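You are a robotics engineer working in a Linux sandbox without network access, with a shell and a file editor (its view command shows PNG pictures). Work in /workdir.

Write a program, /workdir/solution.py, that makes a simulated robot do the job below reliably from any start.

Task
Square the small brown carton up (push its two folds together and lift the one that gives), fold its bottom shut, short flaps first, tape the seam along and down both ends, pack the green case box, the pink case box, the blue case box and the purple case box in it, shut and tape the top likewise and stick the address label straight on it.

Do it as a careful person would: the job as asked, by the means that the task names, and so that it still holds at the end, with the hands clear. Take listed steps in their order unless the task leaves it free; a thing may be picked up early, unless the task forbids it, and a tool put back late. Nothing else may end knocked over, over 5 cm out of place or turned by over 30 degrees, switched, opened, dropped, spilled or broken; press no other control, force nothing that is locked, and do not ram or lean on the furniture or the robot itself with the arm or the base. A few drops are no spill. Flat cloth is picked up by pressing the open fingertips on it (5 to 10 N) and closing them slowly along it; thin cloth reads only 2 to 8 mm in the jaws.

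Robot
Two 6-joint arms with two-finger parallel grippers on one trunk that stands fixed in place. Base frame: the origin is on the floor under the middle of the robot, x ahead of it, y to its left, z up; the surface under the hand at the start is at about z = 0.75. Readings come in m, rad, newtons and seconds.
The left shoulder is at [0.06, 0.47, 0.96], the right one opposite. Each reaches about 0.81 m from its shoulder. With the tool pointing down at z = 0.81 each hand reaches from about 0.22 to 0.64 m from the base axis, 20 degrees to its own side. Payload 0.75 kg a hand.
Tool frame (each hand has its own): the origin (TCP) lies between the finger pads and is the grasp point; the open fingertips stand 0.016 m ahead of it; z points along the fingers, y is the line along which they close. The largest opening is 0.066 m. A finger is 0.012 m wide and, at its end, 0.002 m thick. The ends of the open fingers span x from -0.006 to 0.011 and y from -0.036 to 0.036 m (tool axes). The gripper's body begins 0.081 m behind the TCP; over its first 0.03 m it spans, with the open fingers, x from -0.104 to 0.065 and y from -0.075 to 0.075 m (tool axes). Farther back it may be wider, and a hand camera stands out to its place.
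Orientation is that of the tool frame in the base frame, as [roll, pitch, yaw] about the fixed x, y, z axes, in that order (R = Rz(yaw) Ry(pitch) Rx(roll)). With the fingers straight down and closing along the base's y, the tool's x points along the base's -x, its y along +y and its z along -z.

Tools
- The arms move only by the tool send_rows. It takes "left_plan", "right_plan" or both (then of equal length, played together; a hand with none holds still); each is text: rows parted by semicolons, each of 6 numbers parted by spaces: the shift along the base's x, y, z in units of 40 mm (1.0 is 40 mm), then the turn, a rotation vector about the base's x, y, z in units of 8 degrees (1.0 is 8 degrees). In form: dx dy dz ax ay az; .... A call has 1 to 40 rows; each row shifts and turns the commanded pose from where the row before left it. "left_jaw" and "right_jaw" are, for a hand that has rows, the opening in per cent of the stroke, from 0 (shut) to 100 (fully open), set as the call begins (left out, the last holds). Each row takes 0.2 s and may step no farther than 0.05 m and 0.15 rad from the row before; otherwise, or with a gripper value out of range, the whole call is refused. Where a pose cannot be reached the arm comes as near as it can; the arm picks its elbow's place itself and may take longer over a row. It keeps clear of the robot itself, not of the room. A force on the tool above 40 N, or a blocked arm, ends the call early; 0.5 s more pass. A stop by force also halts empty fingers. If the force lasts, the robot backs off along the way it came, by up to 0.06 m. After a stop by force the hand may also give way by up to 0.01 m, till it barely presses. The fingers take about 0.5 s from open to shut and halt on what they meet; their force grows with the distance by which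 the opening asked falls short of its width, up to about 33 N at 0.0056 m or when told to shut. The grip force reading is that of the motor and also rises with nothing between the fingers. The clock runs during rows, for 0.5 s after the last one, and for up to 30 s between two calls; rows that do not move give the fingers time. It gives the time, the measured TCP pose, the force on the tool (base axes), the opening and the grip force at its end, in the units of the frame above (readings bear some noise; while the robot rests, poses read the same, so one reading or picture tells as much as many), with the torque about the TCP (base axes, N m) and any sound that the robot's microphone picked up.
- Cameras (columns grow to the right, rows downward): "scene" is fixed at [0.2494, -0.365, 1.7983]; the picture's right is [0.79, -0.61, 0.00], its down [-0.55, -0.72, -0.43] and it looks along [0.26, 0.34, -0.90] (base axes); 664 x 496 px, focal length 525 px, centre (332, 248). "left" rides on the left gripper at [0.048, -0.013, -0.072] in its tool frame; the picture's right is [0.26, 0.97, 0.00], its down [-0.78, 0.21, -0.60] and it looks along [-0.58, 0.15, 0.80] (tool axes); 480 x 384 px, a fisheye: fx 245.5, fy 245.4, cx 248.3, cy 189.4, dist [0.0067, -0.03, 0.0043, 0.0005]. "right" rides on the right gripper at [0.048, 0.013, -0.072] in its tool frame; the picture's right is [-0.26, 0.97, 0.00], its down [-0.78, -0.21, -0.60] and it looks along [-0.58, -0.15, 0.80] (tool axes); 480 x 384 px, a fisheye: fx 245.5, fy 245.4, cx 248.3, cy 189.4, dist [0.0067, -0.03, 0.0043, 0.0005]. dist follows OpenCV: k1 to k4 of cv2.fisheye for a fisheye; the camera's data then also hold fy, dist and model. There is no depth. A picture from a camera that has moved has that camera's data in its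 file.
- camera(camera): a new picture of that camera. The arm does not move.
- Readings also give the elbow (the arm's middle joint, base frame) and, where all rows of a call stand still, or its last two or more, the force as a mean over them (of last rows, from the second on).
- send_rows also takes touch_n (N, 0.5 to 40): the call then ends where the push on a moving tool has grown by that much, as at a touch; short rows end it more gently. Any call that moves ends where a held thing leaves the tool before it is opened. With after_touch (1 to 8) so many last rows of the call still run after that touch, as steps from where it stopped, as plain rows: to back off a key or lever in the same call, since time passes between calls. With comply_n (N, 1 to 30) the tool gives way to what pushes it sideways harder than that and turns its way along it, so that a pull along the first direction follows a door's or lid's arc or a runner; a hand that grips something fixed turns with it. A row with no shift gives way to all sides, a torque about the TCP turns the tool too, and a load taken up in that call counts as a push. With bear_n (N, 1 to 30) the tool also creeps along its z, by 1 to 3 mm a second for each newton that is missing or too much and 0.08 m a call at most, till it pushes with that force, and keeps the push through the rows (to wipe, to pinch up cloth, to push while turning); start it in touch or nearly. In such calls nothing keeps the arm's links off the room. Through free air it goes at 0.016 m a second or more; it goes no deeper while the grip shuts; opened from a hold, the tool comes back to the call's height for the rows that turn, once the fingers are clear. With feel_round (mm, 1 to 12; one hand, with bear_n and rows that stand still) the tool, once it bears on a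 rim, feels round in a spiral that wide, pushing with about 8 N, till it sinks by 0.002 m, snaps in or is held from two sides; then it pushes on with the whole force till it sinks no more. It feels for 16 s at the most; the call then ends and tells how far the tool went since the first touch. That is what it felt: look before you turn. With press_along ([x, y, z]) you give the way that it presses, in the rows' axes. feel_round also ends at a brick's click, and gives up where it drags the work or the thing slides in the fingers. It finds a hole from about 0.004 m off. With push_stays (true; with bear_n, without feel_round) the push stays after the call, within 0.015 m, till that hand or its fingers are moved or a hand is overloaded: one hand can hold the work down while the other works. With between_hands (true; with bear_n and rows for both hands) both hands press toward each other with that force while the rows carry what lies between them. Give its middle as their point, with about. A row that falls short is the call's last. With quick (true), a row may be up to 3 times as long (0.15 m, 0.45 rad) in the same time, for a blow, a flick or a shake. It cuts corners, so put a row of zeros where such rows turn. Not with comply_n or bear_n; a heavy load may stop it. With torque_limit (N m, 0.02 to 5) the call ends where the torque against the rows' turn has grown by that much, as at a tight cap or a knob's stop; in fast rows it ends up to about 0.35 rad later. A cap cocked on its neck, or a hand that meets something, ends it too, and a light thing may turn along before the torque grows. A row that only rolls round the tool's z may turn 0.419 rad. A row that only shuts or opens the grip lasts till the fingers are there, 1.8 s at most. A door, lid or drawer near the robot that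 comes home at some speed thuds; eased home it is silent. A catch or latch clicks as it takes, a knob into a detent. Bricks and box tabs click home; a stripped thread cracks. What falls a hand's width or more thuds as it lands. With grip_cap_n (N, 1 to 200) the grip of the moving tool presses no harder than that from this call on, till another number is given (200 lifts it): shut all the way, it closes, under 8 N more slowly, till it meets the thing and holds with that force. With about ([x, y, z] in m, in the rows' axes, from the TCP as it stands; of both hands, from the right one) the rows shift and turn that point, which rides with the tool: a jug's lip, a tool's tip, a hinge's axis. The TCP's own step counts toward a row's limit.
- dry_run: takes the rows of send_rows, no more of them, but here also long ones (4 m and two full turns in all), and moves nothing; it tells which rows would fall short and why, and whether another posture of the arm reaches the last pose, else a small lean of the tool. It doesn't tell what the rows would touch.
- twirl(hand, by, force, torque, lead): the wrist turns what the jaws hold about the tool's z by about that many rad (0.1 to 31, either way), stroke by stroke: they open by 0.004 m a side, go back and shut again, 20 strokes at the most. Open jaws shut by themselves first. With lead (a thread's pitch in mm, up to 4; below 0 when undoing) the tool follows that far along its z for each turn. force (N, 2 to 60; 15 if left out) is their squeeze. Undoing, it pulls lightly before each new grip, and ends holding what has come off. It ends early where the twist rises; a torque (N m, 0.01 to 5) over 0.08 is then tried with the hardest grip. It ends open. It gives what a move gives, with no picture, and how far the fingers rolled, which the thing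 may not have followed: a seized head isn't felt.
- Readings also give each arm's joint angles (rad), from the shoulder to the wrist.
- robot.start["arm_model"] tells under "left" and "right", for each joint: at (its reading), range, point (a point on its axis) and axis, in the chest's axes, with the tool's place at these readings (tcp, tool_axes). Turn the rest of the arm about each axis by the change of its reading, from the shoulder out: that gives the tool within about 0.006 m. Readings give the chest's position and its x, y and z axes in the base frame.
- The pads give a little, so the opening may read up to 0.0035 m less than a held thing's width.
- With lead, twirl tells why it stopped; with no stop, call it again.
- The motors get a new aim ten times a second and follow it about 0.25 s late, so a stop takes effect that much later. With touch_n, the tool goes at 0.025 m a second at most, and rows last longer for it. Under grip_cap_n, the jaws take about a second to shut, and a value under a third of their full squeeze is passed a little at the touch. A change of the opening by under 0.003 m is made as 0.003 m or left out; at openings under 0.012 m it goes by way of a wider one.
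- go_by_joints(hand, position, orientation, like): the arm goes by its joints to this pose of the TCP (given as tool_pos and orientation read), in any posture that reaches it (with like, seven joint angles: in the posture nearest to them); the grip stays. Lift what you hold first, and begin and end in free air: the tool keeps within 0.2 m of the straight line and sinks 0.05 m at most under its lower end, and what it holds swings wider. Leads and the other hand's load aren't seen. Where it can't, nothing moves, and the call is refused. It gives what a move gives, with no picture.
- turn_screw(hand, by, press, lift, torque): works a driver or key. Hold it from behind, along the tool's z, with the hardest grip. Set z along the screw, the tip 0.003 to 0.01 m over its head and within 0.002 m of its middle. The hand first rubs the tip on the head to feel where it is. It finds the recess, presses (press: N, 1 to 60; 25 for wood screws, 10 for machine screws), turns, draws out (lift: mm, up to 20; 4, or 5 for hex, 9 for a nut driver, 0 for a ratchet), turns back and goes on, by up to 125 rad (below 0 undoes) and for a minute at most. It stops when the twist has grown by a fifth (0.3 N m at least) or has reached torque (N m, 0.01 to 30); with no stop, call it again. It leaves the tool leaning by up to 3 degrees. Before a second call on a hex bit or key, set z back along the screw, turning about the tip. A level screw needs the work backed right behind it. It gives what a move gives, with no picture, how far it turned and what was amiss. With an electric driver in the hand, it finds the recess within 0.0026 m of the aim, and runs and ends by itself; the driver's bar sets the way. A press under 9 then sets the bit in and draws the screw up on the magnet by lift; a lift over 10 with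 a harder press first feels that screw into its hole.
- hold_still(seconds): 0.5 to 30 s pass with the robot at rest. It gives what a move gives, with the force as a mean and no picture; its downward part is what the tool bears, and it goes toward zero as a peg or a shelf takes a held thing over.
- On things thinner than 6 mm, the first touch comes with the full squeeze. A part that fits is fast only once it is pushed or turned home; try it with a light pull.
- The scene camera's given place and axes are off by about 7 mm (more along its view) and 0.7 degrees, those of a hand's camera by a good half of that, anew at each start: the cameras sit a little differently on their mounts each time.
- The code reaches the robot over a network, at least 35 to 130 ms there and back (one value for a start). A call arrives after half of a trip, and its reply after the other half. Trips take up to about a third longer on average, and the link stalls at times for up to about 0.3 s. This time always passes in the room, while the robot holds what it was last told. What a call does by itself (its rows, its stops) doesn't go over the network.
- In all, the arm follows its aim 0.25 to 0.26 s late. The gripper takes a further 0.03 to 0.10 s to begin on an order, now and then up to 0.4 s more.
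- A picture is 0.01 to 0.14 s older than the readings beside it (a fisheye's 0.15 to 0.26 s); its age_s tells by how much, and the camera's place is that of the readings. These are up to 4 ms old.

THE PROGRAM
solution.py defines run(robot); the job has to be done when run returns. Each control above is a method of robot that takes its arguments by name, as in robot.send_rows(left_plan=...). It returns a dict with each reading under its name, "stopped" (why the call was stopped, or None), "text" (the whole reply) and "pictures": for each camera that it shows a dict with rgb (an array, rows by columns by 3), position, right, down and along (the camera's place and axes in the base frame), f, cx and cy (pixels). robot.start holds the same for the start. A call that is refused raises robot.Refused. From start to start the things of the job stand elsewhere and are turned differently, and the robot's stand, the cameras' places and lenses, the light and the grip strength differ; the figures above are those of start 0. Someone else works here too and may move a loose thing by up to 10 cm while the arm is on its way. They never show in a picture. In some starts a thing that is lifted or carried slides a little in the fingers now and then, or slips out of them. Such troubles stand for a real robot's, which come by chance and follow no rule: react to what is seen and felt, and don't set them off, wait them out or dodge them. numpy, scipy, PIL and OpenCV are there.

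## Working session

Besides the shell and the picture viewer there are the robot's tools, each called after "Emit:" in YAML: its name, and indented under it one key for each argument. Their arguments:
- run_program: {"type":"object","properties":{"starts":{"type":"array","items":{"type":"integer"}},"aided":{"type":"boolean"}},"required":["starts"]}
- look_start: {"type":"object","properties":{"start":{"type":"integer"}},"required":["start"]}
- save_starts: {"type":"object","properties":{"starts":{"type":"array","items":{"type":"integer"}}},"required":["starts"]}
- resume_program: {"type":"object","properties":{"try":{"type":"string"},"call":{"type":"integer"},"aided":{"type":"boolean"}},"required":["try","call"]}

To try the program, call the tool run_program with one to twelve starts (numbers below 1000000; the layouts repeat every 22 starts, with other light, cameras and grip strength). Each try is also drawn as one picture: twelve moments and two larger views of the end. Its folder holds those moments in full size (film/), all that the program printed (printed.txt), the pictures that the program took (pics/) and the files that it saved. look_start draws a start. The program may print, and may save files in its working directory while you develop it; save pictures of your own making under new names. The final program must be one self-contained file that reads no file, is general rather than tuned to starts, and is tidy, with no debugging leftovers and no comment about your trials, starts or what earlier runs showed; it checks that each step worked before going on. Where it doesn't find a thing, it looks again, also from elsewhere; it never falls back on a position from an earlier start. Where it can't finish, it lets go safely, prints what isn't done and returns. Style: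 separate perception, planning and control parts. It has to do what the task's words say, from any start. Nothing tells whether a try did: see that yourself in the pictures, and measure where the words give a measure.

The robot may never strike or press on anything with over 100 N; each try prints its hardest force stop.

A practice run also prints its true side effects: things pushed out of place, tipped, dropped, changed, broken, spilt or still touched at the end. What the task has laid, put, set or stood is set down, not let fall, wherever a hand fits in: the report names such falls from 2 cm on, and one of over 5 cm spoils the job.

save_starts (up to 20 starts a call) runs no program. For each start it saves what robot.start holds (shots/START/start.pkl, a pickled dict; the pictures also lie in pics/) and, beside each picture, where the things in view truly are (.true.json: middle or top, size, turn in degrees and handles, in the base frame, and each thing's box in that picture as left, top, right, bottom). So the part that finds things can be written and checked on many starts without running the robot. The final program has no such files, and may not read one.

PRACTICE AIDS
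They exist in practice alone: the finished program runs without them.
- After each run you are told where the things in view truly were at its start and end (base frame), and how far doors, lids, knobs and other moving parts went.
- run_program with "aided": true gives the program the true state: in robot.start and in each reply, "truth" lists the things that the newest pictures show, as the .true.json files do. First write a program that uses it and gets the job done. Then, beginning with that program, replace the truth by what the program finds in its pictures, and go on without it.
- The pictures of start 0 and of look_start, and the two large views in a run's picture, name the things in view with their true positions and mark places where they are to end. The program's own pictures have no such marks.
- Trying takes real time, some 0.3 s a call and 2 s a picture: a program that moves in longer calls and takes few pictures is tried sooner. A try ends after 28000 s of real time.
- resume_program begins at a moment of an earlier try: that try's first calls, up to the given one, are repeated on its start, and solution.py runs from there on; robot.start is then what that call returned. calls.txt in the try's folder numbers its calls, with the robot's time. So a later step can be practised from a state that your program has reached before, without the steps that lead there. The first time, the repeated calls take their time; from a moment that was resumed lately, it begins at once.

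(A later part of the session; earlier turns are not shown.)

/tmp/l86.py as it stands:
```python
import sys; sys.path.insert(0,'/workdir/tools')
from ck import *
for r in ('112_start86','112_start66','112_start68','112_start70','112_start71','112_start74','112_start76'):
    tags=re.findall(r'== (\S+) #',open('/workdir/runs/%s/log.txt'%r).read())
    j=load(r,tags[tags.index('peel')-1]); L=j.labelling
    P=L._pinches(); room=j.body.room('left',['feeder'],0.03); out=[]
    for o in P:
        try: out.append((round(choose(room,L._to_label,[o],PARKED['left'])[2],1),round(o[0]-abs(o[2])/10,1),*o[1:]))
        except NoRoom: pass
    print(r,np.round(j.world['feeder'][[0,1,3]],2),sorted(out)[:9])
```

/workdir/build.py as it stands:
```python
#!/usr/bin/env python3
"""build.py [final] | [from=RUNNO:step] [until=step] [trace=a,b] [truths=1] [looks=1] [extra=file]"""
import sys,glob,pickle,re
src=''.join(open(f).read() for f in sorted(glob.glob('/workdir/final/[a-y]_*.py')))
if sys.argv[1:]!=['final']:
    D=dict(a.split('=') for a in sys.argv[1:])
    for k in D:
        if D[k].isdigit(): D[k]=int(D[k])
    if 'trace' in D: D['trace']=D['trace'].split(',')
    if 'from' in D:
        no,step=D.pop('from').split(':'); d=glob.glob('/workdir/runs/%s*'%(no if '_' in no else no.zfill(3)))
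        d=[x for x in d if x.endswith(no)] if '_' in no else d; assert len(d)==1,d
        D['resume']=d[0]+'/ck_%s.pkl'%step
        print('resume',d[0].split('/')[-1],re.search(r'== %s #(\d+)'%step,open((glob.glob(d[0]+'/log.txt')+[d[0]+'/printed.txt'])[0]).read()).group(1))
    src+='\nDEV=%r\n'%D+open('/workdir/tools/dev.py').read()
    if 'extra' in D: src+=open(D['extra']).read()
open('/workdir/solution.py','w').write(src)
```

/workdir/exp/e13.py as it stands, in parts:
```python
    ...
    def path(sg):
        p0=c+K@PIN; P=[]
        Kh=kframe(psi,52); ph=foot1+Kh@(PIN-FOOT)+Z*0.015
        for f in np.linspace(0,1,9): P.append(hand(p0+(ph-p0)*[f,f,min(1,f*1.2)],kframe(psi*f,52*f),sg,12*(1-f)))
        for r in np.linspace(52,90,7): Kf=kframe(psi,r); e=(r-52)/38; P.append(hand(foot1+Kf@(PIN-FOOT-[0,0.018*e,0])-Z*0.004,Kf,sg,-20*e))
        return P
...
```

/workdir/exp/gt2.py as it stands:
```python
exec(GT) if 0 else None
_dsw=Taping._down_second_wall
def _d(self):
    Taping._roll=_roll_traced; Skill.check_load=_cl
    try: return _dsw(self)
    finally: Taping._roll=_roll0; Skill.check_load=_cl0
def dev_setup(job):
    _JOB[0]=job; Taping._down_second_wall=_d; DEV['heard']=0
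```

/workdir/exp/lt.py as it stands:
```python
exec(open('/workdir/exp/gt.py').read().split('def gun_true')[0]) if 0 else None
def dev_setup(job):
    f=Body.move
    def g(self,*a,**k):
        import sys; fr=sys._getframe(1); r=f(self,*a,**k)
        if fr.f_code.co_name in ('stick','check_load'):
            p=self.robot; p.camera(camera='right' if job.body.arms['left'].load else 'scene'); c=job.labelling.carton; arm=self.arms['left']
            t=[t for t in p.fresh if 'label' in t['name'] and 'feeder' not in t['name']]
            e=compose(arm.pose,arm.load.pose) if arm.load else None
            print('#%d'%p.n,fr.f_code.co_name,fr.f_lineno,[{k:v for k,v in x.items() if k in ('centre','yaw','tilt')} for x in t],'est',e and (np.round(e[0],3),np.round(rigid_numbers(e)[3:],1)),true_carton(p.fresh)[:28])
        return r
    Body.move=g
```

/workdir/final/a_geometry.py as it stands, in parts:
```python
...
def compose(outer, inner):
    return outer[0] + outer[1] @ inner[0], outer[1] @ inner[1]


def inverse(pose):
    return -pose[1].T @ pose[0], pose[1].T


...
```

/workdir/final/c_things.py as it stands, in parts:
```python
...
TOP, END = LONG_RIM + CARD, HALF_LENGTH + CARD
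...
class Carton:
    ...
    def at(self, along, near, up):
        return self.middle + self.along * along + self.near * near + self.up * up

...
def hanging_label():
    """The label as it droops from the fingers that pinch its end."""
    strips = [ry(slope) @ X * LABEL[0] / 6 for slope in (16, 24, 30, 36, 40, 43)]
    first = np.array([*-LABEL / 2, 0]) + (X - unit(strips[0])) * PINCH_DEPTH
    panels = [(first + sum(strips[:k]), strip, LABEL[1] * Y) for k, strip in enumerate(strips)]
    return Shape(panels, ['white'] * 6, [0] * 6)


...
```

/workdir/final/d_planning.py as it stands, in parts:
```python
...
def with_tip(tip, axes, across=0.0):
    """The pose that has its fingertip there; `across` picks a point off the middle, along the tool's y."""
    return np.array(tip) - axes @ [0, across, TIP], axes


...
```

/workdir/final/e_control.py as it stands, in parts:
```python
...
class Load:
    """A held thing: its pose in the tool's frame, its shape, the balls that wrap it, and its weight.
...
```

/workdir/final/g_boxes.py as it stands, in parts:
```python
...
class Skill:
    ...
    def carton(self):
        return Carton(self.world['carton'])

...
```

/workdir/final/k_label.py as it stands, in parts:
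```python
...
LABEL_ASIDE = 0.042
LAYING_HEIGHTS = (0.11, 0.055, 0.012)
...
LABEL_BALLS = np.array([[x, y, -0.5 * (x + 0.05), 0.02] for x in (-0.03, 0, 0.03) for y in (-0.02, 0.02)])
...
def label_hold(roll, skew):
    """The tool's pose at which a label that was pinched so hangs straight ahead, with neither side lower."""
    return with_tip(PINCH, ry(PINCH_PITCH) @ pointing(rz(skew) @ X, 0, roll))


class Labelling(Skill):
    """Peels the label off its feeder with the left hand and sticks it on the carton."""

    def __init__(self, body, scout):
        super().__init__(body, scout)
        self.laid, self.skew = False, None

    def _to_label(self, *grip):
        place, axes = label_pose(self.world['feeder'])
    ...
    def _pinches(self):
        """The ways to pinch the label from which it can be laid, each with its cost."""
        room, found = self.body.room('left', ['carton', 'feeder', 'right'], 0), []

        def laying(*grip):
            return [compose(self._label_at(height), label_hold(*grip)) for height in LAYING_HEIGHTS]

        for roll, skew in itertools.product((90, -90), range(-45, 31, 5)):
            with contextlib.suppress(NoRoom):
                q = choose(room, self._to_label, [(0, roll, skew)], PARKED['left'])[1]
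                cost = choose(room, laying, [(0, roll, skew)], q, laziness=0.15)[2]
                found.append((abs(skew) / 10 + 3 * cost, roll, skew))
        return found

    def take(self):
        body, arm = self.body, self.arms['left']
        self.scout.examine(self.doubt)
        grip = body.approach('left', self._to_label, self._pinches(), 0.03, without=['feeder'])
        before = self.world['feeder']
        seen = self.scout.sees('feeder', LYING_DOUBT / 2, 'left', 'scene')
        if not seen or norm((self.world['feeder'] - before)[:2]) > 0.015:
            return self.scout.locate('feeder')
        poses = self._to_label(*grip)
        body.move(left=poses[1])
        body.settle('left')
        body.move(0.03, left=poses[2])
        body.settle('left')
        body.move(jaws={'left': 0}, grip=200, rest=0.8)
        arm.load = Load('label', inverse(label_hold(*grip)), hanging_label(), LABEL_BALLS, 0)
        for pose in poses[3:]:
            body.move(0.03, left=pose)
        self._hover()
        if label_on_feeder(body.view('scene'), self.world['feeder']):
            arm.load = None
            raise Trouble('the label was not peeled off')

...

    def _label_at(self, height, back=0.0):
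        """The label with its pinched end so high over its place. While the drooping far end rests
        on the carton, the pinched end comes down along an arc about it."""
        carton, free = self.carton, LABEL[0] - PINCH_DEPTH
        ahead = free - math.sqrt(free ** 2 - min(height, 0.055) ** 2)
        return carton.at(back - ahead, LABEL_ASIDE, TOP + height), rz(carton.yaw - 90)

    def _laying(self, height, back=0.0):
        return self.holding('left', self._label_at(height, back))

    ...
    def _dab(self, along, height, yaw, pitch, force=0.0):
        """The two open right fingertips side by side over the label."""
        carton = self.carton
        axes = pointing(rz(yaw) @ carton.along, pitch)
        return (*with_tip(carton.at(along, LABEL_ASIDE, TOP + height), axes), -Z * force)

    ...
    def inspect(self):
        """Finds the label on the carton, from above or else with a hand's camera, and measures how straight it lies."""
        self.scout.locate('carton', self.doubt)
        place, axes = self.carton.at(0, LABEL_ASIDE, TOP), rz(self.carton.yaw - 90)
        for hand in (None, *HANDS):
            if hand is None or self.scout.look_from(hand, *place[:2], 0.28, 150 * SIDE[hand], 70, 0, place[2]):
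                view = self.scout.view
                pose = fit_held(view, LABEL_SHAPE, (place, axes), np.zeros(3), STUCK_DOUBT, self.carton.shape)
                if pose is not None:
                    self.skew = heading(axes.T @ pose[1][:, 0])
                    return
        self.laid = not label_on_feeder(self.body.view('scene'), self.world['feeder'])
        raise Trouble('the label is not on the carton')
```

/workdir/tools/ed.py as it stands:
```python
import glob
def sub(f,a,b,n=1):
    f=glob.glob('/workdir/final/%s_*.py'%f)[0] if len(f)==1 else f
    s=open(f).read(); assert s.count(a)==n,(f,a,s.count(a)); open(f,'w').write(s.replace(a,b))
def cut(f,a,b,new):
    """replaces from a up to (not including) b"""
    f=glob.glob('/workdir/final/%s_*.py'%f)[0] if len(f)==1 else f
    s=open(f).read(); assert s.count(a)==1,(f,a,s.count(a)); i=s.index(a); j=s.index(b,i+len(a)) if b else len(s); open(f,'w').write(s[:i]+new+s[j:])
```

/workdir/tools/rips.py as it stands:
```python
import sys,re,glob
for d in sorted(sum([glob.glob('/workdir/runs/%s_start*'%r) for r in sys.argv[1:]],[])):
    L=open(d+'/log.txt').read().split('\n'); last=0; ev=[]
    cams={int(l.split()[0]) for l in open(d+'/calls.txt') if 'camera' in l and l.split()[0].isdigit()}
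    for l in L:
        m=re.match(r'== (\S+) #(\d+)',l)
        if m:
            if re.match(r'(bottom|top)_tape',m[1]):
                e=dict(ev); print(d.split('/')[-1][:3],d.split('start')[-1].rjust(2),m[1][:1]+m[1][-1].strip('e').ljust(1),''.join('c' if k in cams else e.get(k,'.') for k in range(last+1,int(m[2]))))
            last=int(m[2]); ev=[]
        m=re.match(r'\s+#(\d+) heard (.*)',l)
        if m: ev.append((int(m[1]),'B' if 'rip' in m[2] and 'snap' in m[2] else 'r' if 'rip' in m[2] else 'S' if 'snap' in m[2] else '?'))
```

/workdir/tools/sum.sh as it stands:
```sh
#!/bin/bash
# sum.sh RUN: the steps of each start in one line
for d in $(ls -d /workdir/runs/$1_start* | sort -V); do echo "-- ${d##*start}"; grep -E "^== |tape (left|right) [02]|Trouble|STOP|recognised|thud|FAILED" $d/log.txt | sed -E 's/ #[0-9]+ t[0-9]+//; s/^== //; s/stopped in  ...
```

View /workdir/view/a.png

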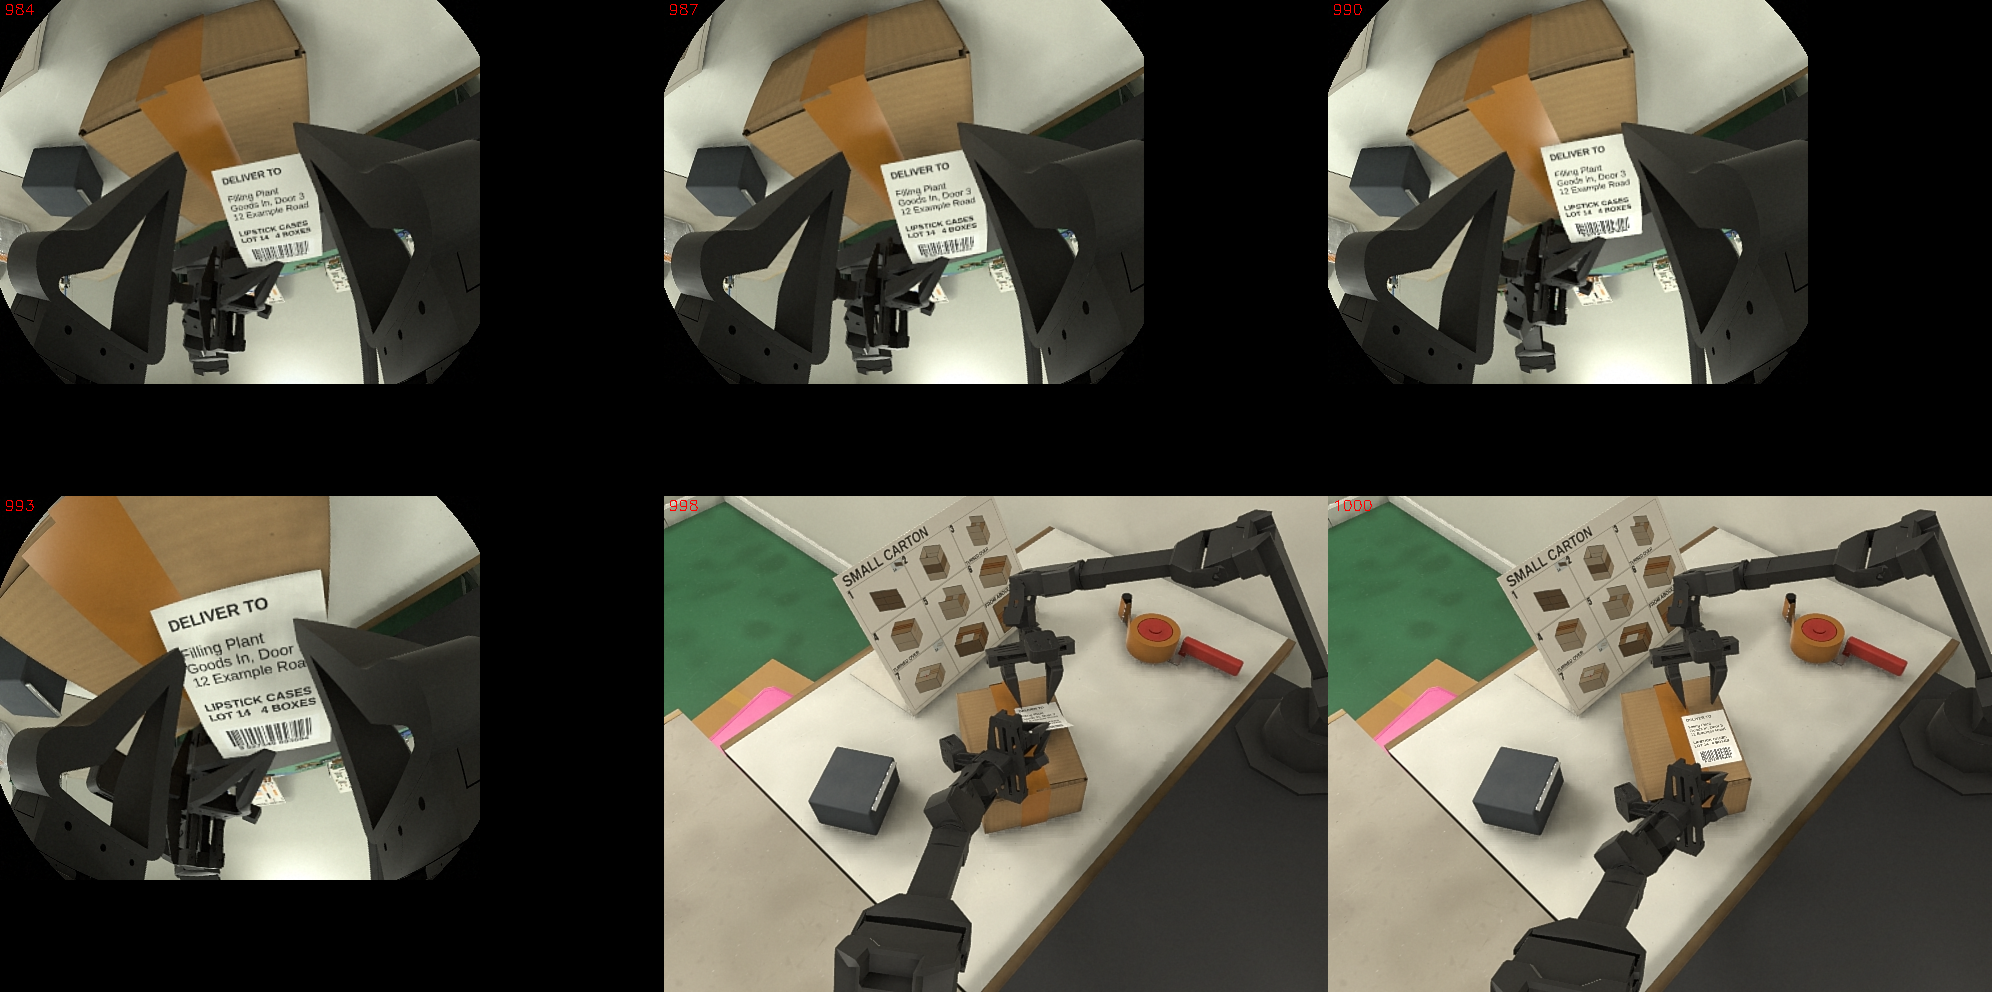

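```bash
cd /workdir && python3 - <<'E'
import sys; sys.path.insert(0,'tools')
from ed import *
sub('k','''class Labelling(Skill):''','''def label_shift(skew):
    """How far toward the carton's left end the label is laid, so that the hand that holds it clears that end."""
    return np.interp(abs(skew), (15, 35), (0, 0.045))


class Labelling(Skill):''')
sub('k',"self.laid, self.skew = False, None","self.laid, self.skew, self.along = False, None, 0.0")
sub('k',"""        def laying(*grip):
            return [compose(self._label_at(height), label_hold(*grip)) for height in LAYING_HEIGHTS]
""","""        def laying(roll, skew):
            return [compose(self._label_at(up, label_shift(skew)), label_hold(roll, skew)) for up in LAYING_HEIGHTS]
""")
sub('k',"range(-45, 31, 5)","range(-40, 31, 5)")
sub('k',"""        arm.load = Load('label', inverse(label_hold(*grip)), hanging_label(), LABEL_BALLS, 0)
""","""        arm.load = Load('label', inverse(label_hold(*grip)), hanging_label(), LABEL_BALLS, 0)
        self.along = label_shift(grip[1])
""")
sub('k',"def _label_at(self, height, back=0.0):","def _label_at(self, height, along):")
sub('k',"carton.at(back - ahead, LABEL_ASIDE","carton.at(along - ahead, LABEL_ASIDE")
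sub('k',"self._label_at(height, back))","self._label_at(height, self.along + back))")
sub('k',"with_tip(carton.at(along, LABEL_ASIDE, TOP + height), axes)","with_tip(carton.at(self.along + along, LABEL_ASIDE, TOP + height), axes)")
sub('k',"self.carton.at(0, LABEL_ASIDE, TOP), rz","self.carton.at(self.along, LABEL_ASIDE, TOP), rz")
E
python3 /tmp/l86.py 2>&1 | sed 's/np.float64//g' | cut -c1-260; grep -E "^== " runs/112_start86/log.txt | tail -6;  ./build.py from=112_start86:top_inspect2 extra=exp/lt.py; cat tools/margin.py | head -30
```

```text
112_start86 [ 0.59  0.08 27.81] [((6.2), (1.8), -90, -40), ((6.5), (2.6), -90, -35), ((8.1), (3.7), -90, -20), ((8.4), (5.1), -90, -25), ((9.2), (5.7), -90, -30)]
112_start66 [ 0.68  0.1  13.1 ] [((2.3), (1.0), -90, -5), ((2.4), (1.0), 90, -5), ((2.5), (1.0), -90, -10), ((2.5), (1.0), 90, -10), ((3.2), (1.5), 90, 0), ((3.8), (1.9), 90, -15), ((3.9), (1.9), -90, -15), ((5.8), (3.4), 90, -20), ((5.8), (4.3), -90, 0)]
112_start68 [ 0.67  0.16 29.6 ] [((2.5), (0.9), 90, -10), ((2.9), (1.1), 90, -5), ((3.6), (1.7), 90, -15), ((4.4), (1.7), 90, 0), ((5.3), (3.6), -90, -10), ((5.5), (3.1), 90, -20), ((5.9), (3.9), -90, -5), ((6.2), (4.2), -90, -15), ((6.4), (2.0), -90, -40)]
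112_start70 [ 0.63  0.04 10.9 ] [((3.6), (0.9), -90, -10), ((3.9), (1.7), -90, -15), ((5.5), (3.1), -90, -20), ((6.2), (1.9), -90, -40), ((6.4), (1.9), 90, -40), ((6.5), (2.6), -90, -35), ((7.5), (4.1), -90, -30), ((7.7), (2.9), 90, -35), ((7.7), (4.7), -90, -
112_start71 [0.64 0.23 6.13] [((2.6), (2.3), 90, 0), ((2.7), (2.3), -90, 0), ((2.8), (1.9), 90, -5), ((2.9), (1.9), -90, -5), ((3.4), (2.1), 90, -10), ((3.5), (2.1), -90, -10), ((4.0), (3.2), 90, 5), ((5.1), (3.2), -90, -15), ((5.1), (3.2), 90, -15)]
112_start74 [ 0.63  0.21 20.48] [((2.2), (1.4), 90, -5), ((2.2), (1.9), 90, 0), ((2.7), (1.4), 90, -10), ((3.7), (2.9), 90, 5), ((4.1), (2.3), 90, -15), ((4.8), (3.9), -90, -5), ((4.9), (4.5), -90, 0), ((5.2), (3.7), -90, -10), ((6.1), (3.7), -90, -20)]
112_start76 [ 0.63  0.2  19.99] [((2.2), (1.4), 90, -5), ((2.2), (1.9), 90, 0), ((2.7), (1.4), 90, -10), ((3.7), (2.9), 90, 5), ((4.1), (2.3), 90, -15), ((4.8), (3.9), -90, -5), ((4.9), (4.5), -90, 0), ((5.2), (3.7), -90, -10), ((6.0), (4.7), 90, 10)]
== top_tape2 #909 t1649
== gun_back3 #926 t1689
== top_inspect2 #936 t1709
== peel #960 t1742
== label #987 t1792
== label_inspect #989 t1792
resume 112_start86 936
"""margin.py steps(a,b) n [code]: runs steps in the mock with the carton anywhere within its station's tolerance"""
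import sys,glob,pickle,io,contextlib,time,os,collections
os.environ['OMP_NUM_THREADS']=os.environ['OPENBLAS_NUM_THREADS']='1'
HOOK='''
def trial(start,N,name,seed):
    SAG[:]=0; PLAY[:]=0; PLAY_UNDER_LOAD[:]=0; STIFFNESS[:]=1e9; m=_Mock(start); rng=np.random.default_rng(seed)
    if 'gun' not in N: c=Carton(N['carton']); N['gun']=np.array([.62,corners(c.shape)[:,1].min()-.165,GUN_HEIGHT,5,0,0])
    Scout.look=lambda self,camera,sought=None:dict.fromkeys(self.world.things,True); mock_more(m)
    for h in HANDS: m.q[h]=PARKED[h].copy(); m.cmd[h]=fk(h,PARKED[h]); start[h+'_joint angles']=np.insert(PARKED[h],2,0)
    job=m.job=Job(m); w=job.world; job.scout.surveyed=True; job.body.adrift=set()
    for n in ('gun','feeder'): w.expect(n,N[n],np.ones(6))
    w.wall=w['gun'][1]-WALL_BEYOND_GUN
    end,step=name.split('_'); top=end=='top'
    job.scout.lying={'carton','gun','feeder'}
    if not top or step=='pack':
        for c,(x,y) in zip(COLOURS,((.33,.44),(.47,.44),(.4,.56),(.54,.56))):
            w.expect(c,resting_box(x,y,heading([x,y,0]-shoulder('left'))+rng.uniform(-15,15),.054),np.ones(7)); job.scout.lying.add(c)
    up={'short':(0,0,0,0),'fork':(80,0,80,0),'long':(87,36,87,0),'tape':(88,53,88,53),'pack':(0,0,0,0),'toT':(88,53,88,53),'toF':(0,0,0,0)}.get(step,(90,)*4)
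    wish={'short':FOLDING_STATION,'fork':FOLDING_STATION,'long':FOLDING_STATION,'toT':FOLDING_STATION,'toF':PACKING_STATION,'pack':PACKING_STATION,'flip':PACKING_STATION}.get(step,TAPING_STATION)
    c=Carton([0,0,0,0,0,rng.uniform(-3,3),*(np.array(up)+rng.uniform(-3,3,4)*(np.array(up)<85))]+[90*top]*4); c=job.erecting.station(c,wish)
    d=rz(rng.uniform(0,360))@X*.014*rng.random()**.5; dy=rng.uniform(-5,5); c=c.but(place=(c.middle+d)[:2],yaw=c.yaw+dy); w.expect('carton',c.numbers,np.ones(14))
    def tape():
        job.taping.take_gun(); job.taping.tape(end); job.taping.put_gun(); job.taping.inspect(end)
    def pack():
        for c in COLOURS: job.boxes.pack(c); assert c in job.boxes.packed,c
    f={'short':lambda:job.folding.short_flaps(124 if top else 137),'fork':job.folding.bend_near_flap,'long':job.folding.long_flaps,'tape':tape,'pack':pack,
       'flip':job.erecting.turn_over,'label':lambda:(job.labelling.take(),job.labelling.stick()),'toT':lambda:job.erecting.slide(TAPING_STATION),
       'toP':lambda:job.erecting.slide(PACKING_STATION),'toF':lambda:job.erecting.slide(FOLDING_STATION)}[step]
    where='(%.0f %.0f %.0f)'%(*c.middle[:2]*1e3,c.yaw)
    try: f()
```

Emit:
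resume_program:
  try: "112_start86"
  call: 936
  aided: true

```text
start 86: the program ran to its end; ended at 1795 s after 67 calls; force stops 0; side effects: none; picture: runs/119_start86/film.png
truly, at the start (base frame, m): small brown carton middle [0.427, -0.187, 0.752], turned -83.0 degrees; green case box middle [0.603, -0.073, 0.769], turned -84.0 degrees; small brown carton inside top [0.382, -0.193, 0.838], turned -83.0 degrees; pink case box middle [0.295, 0.065, 0.769], turned 91.0 degrees; blue case box middle [0.377, 0.007, 0.769], turned 85.0 degrees; purple case box middle [0.615, -0.221, 0.769], turned -99.0 degrees; address label middle [0.566, 0.077, 0.825], turned -62.0 degrees; small brown carton left bottom flap middle [0.333, -0.163, 0.759], turned to 0.0 degrees (shut 90.0, open 0.0); small brown carton front bottom flap middle [0.333, -0.198, 0.752], turned to 0.0 degrees (shut 90.0, open 0.0); small brown carton left wall middle [0.423, -0.152, 0.759], turned to 2.0 degrees (shut 90.0, open 0.0); small brown carton back bottom flap middle [0.353, -0.367, 0.762], turned to 0.0 degrees (shut 90.0, open 0.0); small brown carton back wall middle [0.446, -0.356, 0.762], turned to 178.0 degrees (shut 90.0, open 0.0); small brown carton left top flap middle [0.512, -0.142, 0.759], turned to 0.0 degrees (shut 90.0, open 0.0); small brown carton front top flap middle [0.52, -0.176, 0.752], turned to 0.0 degrees (shut 90.0, open 0.0); small brown carton back top flap middle [0.54, -0.345, 0.762], turned to 0.0 degrees (shut 90.0, open 0.0); label feeder middle [0.589, 0.09, 0.787], turned -62.0 degrees
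truly, at the end (base frame, m): small brown carton middle [0.481, -0.081, 0.802], turned -35.0 degrees; address label middle [0.373, -0.165, 0.855], turned -123.0 degrees; red tape gun middle [0.387, -0.607, 0.779], turned 4.0 degrees
truly, parts that move: small brown carton left bottom flap turns from 90 (shut) to 0 (open) degrees: 0 at the start, 0 to 135.4 on the way, 89.7 at the end; small brown carton front bottom flap turns from 90 (shut) to 0 (open) degrees: 0 at the start, 0 to 90.3 on the way, 90 at the end; small brown carton left wall turns from 90 (shut) to 0 (open) degrees: 2 at the start, 2 to 135 on the way, 87.8 at the end; small brown carton back bottom flap turns from 90 (shut) to 0 (open) degrees: 0 at the start, -6.5 to 90.3 on the way, 90 at the end; small brown carton back wall turns from 90 (shut) to 0 (open) degrees: 178 at the start, 45 to 178 on the way, 92.2 at the end; small brown carton left top flap turns from 90 (shut) to 0 (open) degrees: 0 at the start, 0 to 127.9 on the way, 90 at the end; small brown carton front top flap turns from 90 (shut) to 0 (open) degrees: 0 at the start, -0.7 to 90.3 on the way, 90.2 at the end; small brown carton back top flap turns from 90 (shut) to 0 (open) degrees: 0 at the start, -3.3 to 90.3 on the way, 90.3 at the end
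END #1003 t1795 skew 1.0
```

```bash
cd /workdir && cut -c1-190 runs/119_start86/log.txt | head -40; timeout 500 python3 tools/margin.py top_label 3 2>&1 | tail -8
```

```text
    est [ 434 -159  804] yaw 54.5 roll 0 sh 2.2 up [90 88 90 88]
    tru [ 435 -156  802] yaw 55.1 t [-0. -0.  1.] th [87.8] bot ? ? ? ? top 90 90 90 90
== peel #963 t1745
#969 check_load 1658 [{'centre': [0.381, -0.176, 0.91], 'yaw': -123.0, 'tilt': 36}] est (array([ 0.387, -0.176,  0.941]), array([-35.4,  -0.4,  -0.4])) [ 435 -156  802] yaw 55.1 t 
   held label ('scene',) False [0. 0. 0.] [0. 0. 0.]
#972 check_load 1658 [{'centre': [0.38, -0.176, 0.91], 'yaw': -123.0, 'tilt': 37}] est (array([ 0.387, -0.176,  0.94 ]), array([-35.4,  -0.3,  -0.4])) [ 435 -156  802] yaw 55.1 t 
   held label ('right',) True [-2.  6.  0.] [ 0.7  0.  -0. ]
#975 stick 2730 [{'centre': [0.38, -0.171, 0.903], 'yaw': -123.0, 'tilt': 37}] est (array([ 0.386, -0.177,  0.933]), array([-35.3,   0.1,   0.1])) [ 435 -156  802] yaw 55.1 t 
#977 stick 2732 [{'centre': [0.376, -0.167, 0.865], 'yaw': -123.0, 'tilt': 5}] est (array([ 0.374, -0.168,  0.873]), array([-35.6,   0.1,  -0.1])) [ 435 -156  802] yaw 55.1 t 
#980 stick 2738 [{'centre': [0.375, -0.166, 0.863], 'yaw': -123.0, 'tilt': 0}] est (array([ 0.373, -0.167,  0.87 ]), array([-35.4,  -0.2,  -0.2])) [ 434 -155  802] yaw 55.1 t 
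#985 stick 2743 [{'centre': [0.375, -0.166, 0.863], 'yaw': -123.0, 'tilt': 0}] est None [ 434 -154  802] yaw 55.1 t 
#987 stick 2744 [{'centre': [0.373, -0.165, 0.855], 'yaw': -123.0, 'tilt': 0}] est None [ 434 -154  802] yaw 55.1 t 
#990 stick 2747 [{'centre': [0.373, -0.165, 0.855], 'yaw': -123.0, 'tilt': 0}] est None [ 434 -154  802] yaw 55.1 t 
#993 stick 2747 [{'centre': [0.373, -0.165, 0.855], 'yaw': -123.0, 'tilt': 0}] est None [ 434 -154  802] yaw 55.1 t 
#996 stick 2747 [{'centre': [0.373, -0.165, 0.855], 'yaw': -123.0, 'tilt': 0}] est None [ 434 -154  802] yaw 55.1 t 
#999 stick 2749 [{'centre': [0.373, -0.165, 0.855], 'yaw': -123.0, 'tilt': 0}] est None [ 434 -154  802] yaw 55.1 t 
    est [ 434 -159  804] yaw 54.5 roll 0 sh 2.2 up [90 88 90 88]
    tru front [0.481, -0.081, 0.802] yaw 55.0 tilt 90 
== label #1001 t1795
    est [ 433 -158  804] yaw 54.6 roll 0 sh 2.1 up [90 88 90 88]
    tru front [0.481, -0.081, 0.802] yaw 55.0 tilt 90 
== label_inspect #1003 t1795
The job is done.
END #1003 t1795 skew 1.0
top_label: 0 of 3 fail (3s); take l feeder -20.0
```

```bash
cd /workdir && ./build.py from=112_start67:top_inspect2 troubles=6
```

```text
resume 112_start67 970
```

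Emit:
resume_program:
  try: "112_start67"
  call: 970

```text
start 67: the program ran to its end; ended at 2097 s after 183 calls; force stops 0; side effects: none; picture: runs/120_start67/film.png
truly, at the start (base frame, m): green case box middle [0.346, 0.102, 0.769], turned -41.0 degrees; small brown carton inside top [0.435, -0.085, 0.838], turned -90.0 degrees; pink case box middle [0.376, 0.24, 0.769], turned 170.0 degrees; blue case box middle [0.487, 0.139, 0.769], turned 90.0 degrees; purple case box middle [0.692, -0.273, 0.769], turned -83.0 degrees; address label middle [0.625, 0.16, 0.825], turned -90.0 degrees; small brown carton left bottom flap middle [0.39, -0.05, 0.759], turned to 0.0 degrees (shut 90.0, open 0.0); small brown carton front bottom flap middle [0.386, -0.085, 0.752], turned to 0.0 degrees (shut 90.0, open 0.0); small brown carton back bottom flap middle [0.386, -0.255, 0.762], turned to 0.0 degrees (shut 90.0, open 0.0); small brown carton left wall middle [0.48, -0.05, 0.759], turned to 2.0 degrees (shut 90.0, open 0.0); small brown carton back wall middle [0.48, -0.255, 0.762], turned to 178.0 degrees (shut 90.0, open 0.0); label feeder middle [0.651, 0.16, 0.787], turned -90.0 degrees; small brown carton left top flap middle [0.57, -0.05, 0.759], turned to 0.0 degrees (shut 90.0, open 0.0)
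truly, at the end (base frame, m): small brown carton middle [0.476, -0.081, 0.802], turned -34.0 degrees; address label middle [0.404, -0.188, 0.855], turned -124.0 degrees
truly, parts that move: small brown carton left bottom flap turns from 90 (shut) to 0 (open) degrees: 0 at the start, 0 to 137.9 on the way, 89.7 at the end; small brown carton front bottom flap turns from 90 (shut) to 0 (open) degrees: 0 at the start, 0 to 90.3 on the way, 90 at the end; small brown carton back bottom flap turns from 90 (shut) to 0 (open) degrees: 0 at the start, -6 to 90.3 on the way, 90 at the end; small brown carton left wall turns from 90 (shut) to 0 (open) degrees: 2 at the start, 2 to 135 on the way, 87.8 at the end; small brown carton back wall turns from 90 (shut) to 0 (open) degrees: 178 at the start, 45 to 178 on the way, 92.2 at the end; small brown carton left top flap turns from 90 (shut) to 0 (open) degrees: 0 at the start, 0 to 127.8 on the way, 90 at the end; small brown carton front top flap turns from 90 (shut) to 0 (open) degrees: 0 at the start, -1.3 to 90.3 on the way, 90.2 at the end; small brown carton back top flap turns from 90 (shut) to 0 (open) degrees: 0 at the start, -0.6 to 90.3 on the way, 90.3 at the end
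Trouble at "gun": the tape gun has slid in the fingers
END #1153 t2096 skew 0.6
```

```bash
cd /workdir && tools/sum.sh 120; python3 tools/rips.py 120
```

```text
-- 67
Trouble at "gun": the tape gun has slid in the fingers gun recover gun_back gun2 top_tape gun_back2 0.04 0.084 top_inspect peel label label_inspect 
120 67 t  .c...c..c.c...r.r.r...rrr........rrrr.....c.c....r...B.S....
```

```bash
cd /workdir && cat tools/rips.py; diff exp/gt.py /tmp/gt2.py; python3 tools/rips.py 112 110; ./build.py from=112_start67:gun2 extra=/tmp/gt2.py until=top_inspect
```

```text
import sys,re,glob
for d in sorted(sum([glob.glob('/workdir/runs/%s_start*'%r) for r in sys.argv[1:]],[])):
    L=open(d+'/log.txt').read().split('\n'); last=0; ev=[]
    cams={int(l.split()[0]) for l in open(d+'/calls.txt') if 'camera' in l and l.split()[0].isdigit()}
    for l in L:
        m=re.match(r'== (\S+) #(\d+)',l)
        if m:
            if re.match(r'(bottom|top)_tape',m[1]):
                e=dict(ev); print(d.split('/')[-1][:3],d.split('start')[-1].rjust(2),m[1][:1]+m[1][-1].strip('e').ljust(1),''.join('c' if k in cams else e.get(k,'.') for k in range(last+1,int(m[2]))))
            last=int(m[2]); ev=[]
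        m=re.match(r'\s+#(\d+) heard (.*)',l)
        if m: ev.append((int(m[1]),'B' if 'rip' in m[2] and 'snap' in m[2] else 'r' if 'rip' in m[2] else 'S' if 'snap' in m[2] else '?'))
37a38,44
> _dsw=Taping._down_second_wall
> def _d(self):
>     Taping._roll=_roll_traced; Skill.check_load=_cl
>     try: return _dsw(self)
>     finally: Taping._roll=_roll0; Skill.check_load=_cl0
> def dev_setup(job):
>     _JOB[0]=job; Taping._down_second_wall=_d; DEV['heard']=0
110 47 b  .c...c...c.c.r..r.r..rrr..........rrrr.....c.c....r......c.c.....r...S....
110 47 t  .c...c..c.c.....rrr....rrr.......rrrr.....c.c...r..r..S....
110 59 b  .c.....c..c.c..r.r.r...rrr........rrrr.....c.c...r..r..S....
110 59 t  .c...c..c.c..r..rr...rrr..........rrrr.....c.c..r........c.c.....r.B.S....
110 60 b  .c...c...c.c....r..rr...rrr..........rrrr.....c.c...r...r..S....
110 60 t  .c.....c..c.c....rr.rr....rr..........rrrr.....c.c..r...r..S....
110 61 b  .c.....c...c.c.r..r....rrr........rrrr.....c.c..r..r...S....
110 61 t  .c...c..c.c...rr.r...rrr........rrrr.....c.c..r.r.r..S....
110 62 b  .c...c...c.c.....rr.r...rrr........rrrr.....c.c..r..r...S....
110 62 t  .c.....c..c.c.....rr.r...rrr........rrrrr....c.c..r..r.B.S....
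110 63 b  .c...c..c.c..rr.....rrr.........rrrr.....c.c....rr...S....
110 63 t  .c.....c..c.c.....rr.r...rrr.......rrrr.....c.c..r...r..S....
110 64 b  .c...c...c.c....rr....rrr........rrrr.....c.c..r..r...S....
110 64 t  .c.....c..c.c.....rr.....rrr..........rrrr.....c.c..r...r..S....
110 65 b  .c...c...c.c...rr.r...rrr..........rrrr.....c.c..r..r...S....
110 65 t  .c.....c..c.c...rr.r...rrr........rrrr.....c.c..r...r..S....
112 66 b  .c...c...c.c....r.r....rrr.r......rrrr.....c.c..r.r......c.c...rr......c.c..r..r...S....
112 66 t  .c...c..c.c...r.r.r...rrr.........rrrr.....c.c...r....r.S....
112 67 b  .c...c...c.c....rr.r...rrr........rrrr.....c.c..r..r...S....
112 67 t  .c.....c..c.c.r.rr....rrr.........rrrr.....c.c..r........c.c...........c.c...........c.c..........S....
112 67 t2 .c...c..c.c.....rrr....rrr.......rrrr.....c.c...r.......c.c...........c.c...........c.c..........S....
112 67 t3 .c.....c..c.c......
112 68 b  .c....c...c.c....rr.....rrr........rrrr.....c.c..r........c.c...........c.c...........c.c..........S....
112 68 b2 .c.....c...c.c....r.r.....rrr........rrrr.....c.c...........c.c......r..S....
112 68 t  .c...c..c.c.....rr.....rrr........rrrr.....c.c..r........c.c...........c.c...........c.c..........S....
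112 68 t2 .c.....c..c.c......r.....rrr..........rrrr.....c.c...........c.c...r.......c.c...........c.c..........S....
112 68 t3 .c...c..c.c.....r.......c.c......r.....rrr........rrrr.....c.c...........c.c...........c.c...........c.c..........S....
112 68 t4 ...c....c..c.c.....r.r....rrr..........rrrr.....c.c...........c.c...........c.c...........c.c..........S....
112 68 t5 ...c...c..c.c.....r.......c.cS....r.r...rrr.........rrrr.....c.c...r.......c.c...........c.c...........c.c..........S....
112 70 b  .c.....c..c.c..r.rr...rrr.......rrrrr.....c.c..r..r...S....
112 70 t  .c....c..c.c.....r.rr...rrr..........rrrr.....c.c..rr..r..S....
112 71 b  .c.....c...c.c.....rr.....rrr..........rrrrr....c.c..r..r...S....
112 71 t  .c.....c..c.c.....rr.r...rrr..........rrrrr....c.c..r..rB..S....
112 74 b  .c...c..c.c..rr.r...rrr..........rrrr.....c.c...r.r...S....
112 74 t  .c...c..c.c....rr.r...rrr........rrrr.....c.c..r...r..S....
112 76 b  .c....c..c.c.r.rr....rrr........rrrr.....c.c..r..r...S....
112 76 t  .c.....c..c.c.....rr..r..rrr..........rrrr.....c.c..r........c.c........B.S....
112 76 t2 .c...c..c.c.....rr.....rrr..........rrrrr....c.c..r..rB..S....
112 86 b  .c...c...c.c.r.r.r...rrr..........rrrr.....c.c...r.r...S....
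112 86 t  .c...c..c.c..r.r.r...rrr.......rrrr.....c.c..r........c.c...........c.c...........c.c..........S....
112 86 t2 .c...c..c.c.....rrr....rrr.......rrrr.....c.c...r..r..S....
resume 112_start67 700
```

Emit:
resume_program:
  try: "112_start67"
  call: 700
  aided: true

```text
start 67: the program ran to its end; ended at 1527 s after 98 calls; force stops 0; side effects: none; picture: runs/121_start67/film.png
truly, at the start (base frame, m): green case box middle [0.346, 0.102, 0.769], turned -41.0 degrees; small brown carton inside top [0.435, -0.085, 0.838], turned -90.0 degrees; pink case box middle [0.376, 0.24, 0.769], turned 170.0 degrees; blue case box middle [0.487, 0.139, 0.769], turned 90.0 degrees; purple case box middle [0.692, -0.273, 0.769], turned -83.0 degrees; address label middle [0.625, 0.16, 0.825], turned -90.0 degrees; small brown carton left bottom flap middle [0.39, -0.05, 0.759], turned to 0.0 degrees (shut 90.0, open 0.0); small brown carton front bottom flap middle [0.386, -0.085, 0.752], turned to 0.0 degrees (shut 90.0, open 0.0); small brown carton back bottom flap middle [0.386, -0.255, 0.762], turned to 0.0 degrees (shut 90.0, open 0.0); small brown carton left wall middle [0.48, -0.05, 0.759], turned to 2.0 degrees (shut 90.0, open 0.0); small brown carton back wall middle [0.48, -0.255, 0.762], turned to 178.0 degrees (shut 90.0, open 0.0); label feeder middle [0.651, 0.16, 0.787], turned -90.0 degrees; small brown carton left top flap middle [0.57, -0.05, 0.759], turned to 0.0 degrees (shut 90.0, open 0.0)
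truly, at the end (base frame, m): small brown carton middle [0.476, -0.082, 0.802], turned -34.0 degrees; address label middle [0.625, 0.16, 0.825], turned -90.0 degrees
truly, parts that move: small brown carton left bottom flap turns from 90 (shut) to 0 (open) degrees: 0 at the start, 0 to 137.9 on the way, 89.7 at the end; small brown carton front bottom flap turns from 90 (shut) to 0 (open) degrees: 0 at the start, 0 to 90.3 on the way, 90 at the end; small brown carton back bottom flap turns from 90 (shut) to 0 (open) degrees: 0 at the start, -6 to 90.3 on the way, 90 at the end; small brown carton left wall turns from 90 (shut) to 0 (open) degrees: 2 at the start, 2 to 135 on the way, 87.8 at the end; small brown carton back wall turns from 90 (shut) to 0 (open) degrees: 178 at the start, 45 to 178 on the way, 92.2 at the end; small brown carton left top flap turns from 90 (shut) to 0 (open) degrees: 0 at the start, 0 to 127.8 on the way, 90 at the end; small brown carton front top flap turns from 90 (shut) to 0 (open) degrees: 0 at the start, -1.3 to 90.3 on the way, 90.3 at the end; small brown carton back top flap turns from 90 (shut) to 0 (open) degrees: 0 at the start, -0.6 to 90.3 on the way, 90.2 at the end
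```

```bash
cd /workdir && cut -c1-170 runs/121_start67/log.txt | head -70
```

```text
#738 (130 12 20 0 5) kin 137 1 -4 > a137 n-2 h-11 al22 roll-2 |C 429 -155 y56 
#740 (147 12 15 0 1) kin 148 1 8 > a146 n-4 h6 al16 roll-2 |C 429 -155 y56 
#742 (157 0 12 0 0) kin 157 -1 -1 > a155 n-6 h-1 al13 roll-2 |C 429 -155 y56 
#744 (157 -14 10 0 0) kin 157 -1 -13 > a155 n-6 h-15 al11 roll-2 |C 429 -155 y56 
  fit None True [ 4. -1. -7.] [ 0.   3.2 -0.4]
  fit scene True [0. 1. 7.] [ 0.6 -2.7  0.2]
#750 (151 -20 10 0 0) kin 152 -2 -19 > a154 n-6 h-21 al12 roll-1 |C 429 -155 y56 
#752 (143 -20 10 0 0) kin 144 -0 -20 > a146 n-4 h-22 al11 roll-1 |C 429 -155 y56 
#754 (135 -20 10 -3 0) kin 134 2 -21 > a135 n-2 h-22 al11 roll-1 |C 429 -155 y56 
#756 (135 -20 10 -8 1) kin 133 2 -23 > a136 n-2 h-24 al11 roll-1 |C 429 -155 y56 rip
#758 (135 -30 11 -8 1) kin 133 -0 -32 > a136 n-4 h-33 al13 roll-1 |C 429 -155 y56 
#760 (135 -40 14 -8 1) kin 133 -1 -40 > a135 n-6 h-40 al15 roll-1 |C 429 -155 y56 
#762 (135 -50 16 -8 1) kin 133 0 -48 > a136 n-4 h-50 al18 roll-1 |C 429 -155 y56 rip
#764 (147 -50 16 0 0) kin 147 -1 -48 > a150 n-5 h-50 al18 roll-1 |C 429 -155 y56 
    est [ 430 -161  804] yaw 55.2 roll 0 sh 2.1 up [90 90 90 89]
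    tru [ 429 -155  802] yaw 55.6 t [ 0. -0.  1.] th [87.8] bot 90 ? ? ? top 90 90 ? 90
== top_tape #772 t1472
    est [ 430 -161  804] yaw 55.2 roll 0 sh 2.1 up [90 90 90 89]
    tru front [0.476, -0.082, 0.802] yaw 56.0 tilt 90 
== gun_back #788 t1508
   tape scene top 1.0
   tape left 0 0.084
   tape left top 1.0
   tape right 2 0.084
   tape right top None
    est [ 430 -161  804] yaw 55.0 roll 0 sh 2.3 up [90 90 90 89]
    tru front [0.476, -0.082, 0.802] yaw 56.0 tilt 90 
== top_inspect #798 t1527
```

```bash
cd /workdir && ./build.py from=120_start67:gun2 extra=/tmp/gt2.py until=top_inspect
```

```text
resume 120_start67 1017
```

Emit:
resume_program:
  try: "120_start67"
  call: 1017
  aided: true

```text
start 67: the program ran to its end; ended at 2015 s after 101 calls; force stops 0; side effects: none; picture: runs/122_start67/film.png
truly, at the start (base frame, m): green case box middle [0.346, 0.102, 0.769], turned -41.0 degrees; small brown carton inside top [0.435, -0.085, 0.838], turned -90.0 degrees; pink case box middle [0.376, 0.24, 0.769], turned 170.0 degrees; blue case box middle [0.487, 0.139, 0.769], turned 90.0 degrees; purple case box middle [0.692, -0.273, 0.769], turned -83.0 degrees; address label middle [0.625, 0.16, 0.825], turned -90.0 degrees; small brown carton left bottom flap middle [0.39, -0.05, 0.759], turned to 0.0 degrees (shut 90.0, open 0.0); small brown carton front bottom flap middle [0.386, -0.085, 0.752], turned to 0.0 degrees (shut 90.0, open 0.0); small brown carton back bottom flap middle [0.386, -0.255, 0.762], turned to 0.0 degrees (shut 90.0, open 0.0); small brown carton left wall middle [0.48, -0.05, 0.759], turned to 2.0 degrees (shut 90.0, open 0.0); small brown carton back wall middle [0.48, -0.255,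 0.762], turned to 178.0 degrees (shut 90.0, open 0.0); label feeder middle [0.651, 0.16, 0.787], turned -90.0 degrees; small brown carton left top flap middle [0.57, -0.05, 0.759], turned to 0.0 degrees (shut 90.0, open 0.0)
truly, at the end (base frame, m): small brown carton middle [0.476, -0.082, 0.802], turned -34.0 degrees; address label middle [0.625, 0.16, 0.825], turned -90.0 degrees; red tape gun middle [0.488, -0.502, 0.779], turned 1.0 degrees
truly, parts that move: small brown carton left bottom flap turns from 90 (shut) to 0 (open) degrees: 0 at the start, 0 to 89.7 on the way, 89.7 at the end; small brown carton front bottom flap turns from 90 (shut) to 0 (open) degrees: 0 at the start, 0 to 90 on the way, 90 at the end; small brown carton back bottom flap turns from 90 (shut) to 0 (open) degrees: 0 at the start, 0 to 0 on the way, 0 at the end; small brown carton left wall turns from 90 (shut) to 0 (open) degrees: 2 at the start, 2 to 87.8 on the way, 87.8 at the end; small brown carton back wall turns from 90 (shut) to 0 (open) degrees: 178 at the start, 92.2 to 178 on the way, 92.2 at the end; small brown carton left top flap turns from 90 (shut) to 0 (open) degrees: 0 at the start, 0 to 90 on the way, 90 at the end; small brown carton right wall turns from 90 (shut) to 0 (open) degrees: 87.8 at the start, 87.8 to 87.8 on the way, 87.8 at the end; small brown carton right top flap turns from 90 (shut) to 0 (open) degrees: 90 at the start, 90 to 90 on the way, 90 at the end
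```

```bash
cd /workdir && cut -c1-170 runs/122_start67/log.txt | head -70
```

```text
#1057 (130 12 20 0 5) kin 134 1 -5 > a135 n-2 h-7 al22 roll-2 |C 429 -155 y56 
#1059 (147 12 15 0 1) kin 145 -1 10 > a146 n-6 h8 al17 roll-2 |C 429 -155 y56 
#1061 (157 0 12 0 0) kin 154 -2 3 > a156 n-7 h3 al13 roll-2 |C 429 -155 y56 
#1063 (157 -14 10 0 0) kin 155 -1 -10 > a155 n-5 h-11 al11 roll-2 |C 429 -155 y56 
  fit None True [ 2. -3. -4.] [ 0.2  1.7 -0.9]
  fit scene True [-1. -0.  3.] [ 1.  -1.4 -0. ]
#1069 (151 -20 10 0 0) kin 150 -3 -17 > a151 n-5 h-15 al10 roll-1 |C 429 -155 y56 
#1072 (143 -20 10 0 0) kin 142 2 -20 > a143 n0 h-19 al10 roll0 |C 429 -155 y56 
#1074 (135 -20 10 -3 0) kin 133 2 -22 > a135 n-0 h-21 al10 roll0 |C 429 -155 y56 
#1076 (135 -20 10 -8 1) kin 133 1 -22 > a135 n-2 h-21 al10 roll0 |C 429 -155 y56 rip
#1078 (135 -30 11 -8 1) kin 134 -1 -31 > a135 n-5 h-29 al12 roll-1 |C 429 -155 y56 
#1080 (135 -40 14 -8 1) kin 133 -1 -39 > a135 n-3 h-39 al15 roll0 |C 429 -155 y56 
#1082 (135 -50 16 -8 1) kin 133 1 -48 > a134 n-0 h-47 al16 roll-0 |C 429 -155 y56 rip
#1084 (147 -50 16 0 0) kin 145 -1 -49 > a147 n-6 h-48 al17 roll-1 |C 429 -155 y56 
    est [ 430 -161  804] yaw 55.2 roll 0 sh 2.6 up [90 90 90 89]
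    tru [ 429 -155  802] yaw 55.6 t [ 0. -0.  1.] th [87.8] bot 90 ? ? ? top 90 90 ? 90
== top_tape #1092 t1957
    est [ 430 -161  804] yaw 55.1 roll 0 sh 2.6 up [90 90 90 89]
    tru front [0.476, -0.082, 0.802] yaw 56.0 tilt 90 
== gun_back #1108 t1996
   tape scene top 1.0
   tape left 0 0.084
   tape left top 1.0
   tape right 2 0.084
   tape right top None
    est [ 430 -161  804] yaw 55.0 roll 0 sh 2.4 up [90 90 90 89]
    tru front [0.476, -0.082, 0.802] yaw 56.0 tilt 90 
== top_inspect #1118 t2015
```

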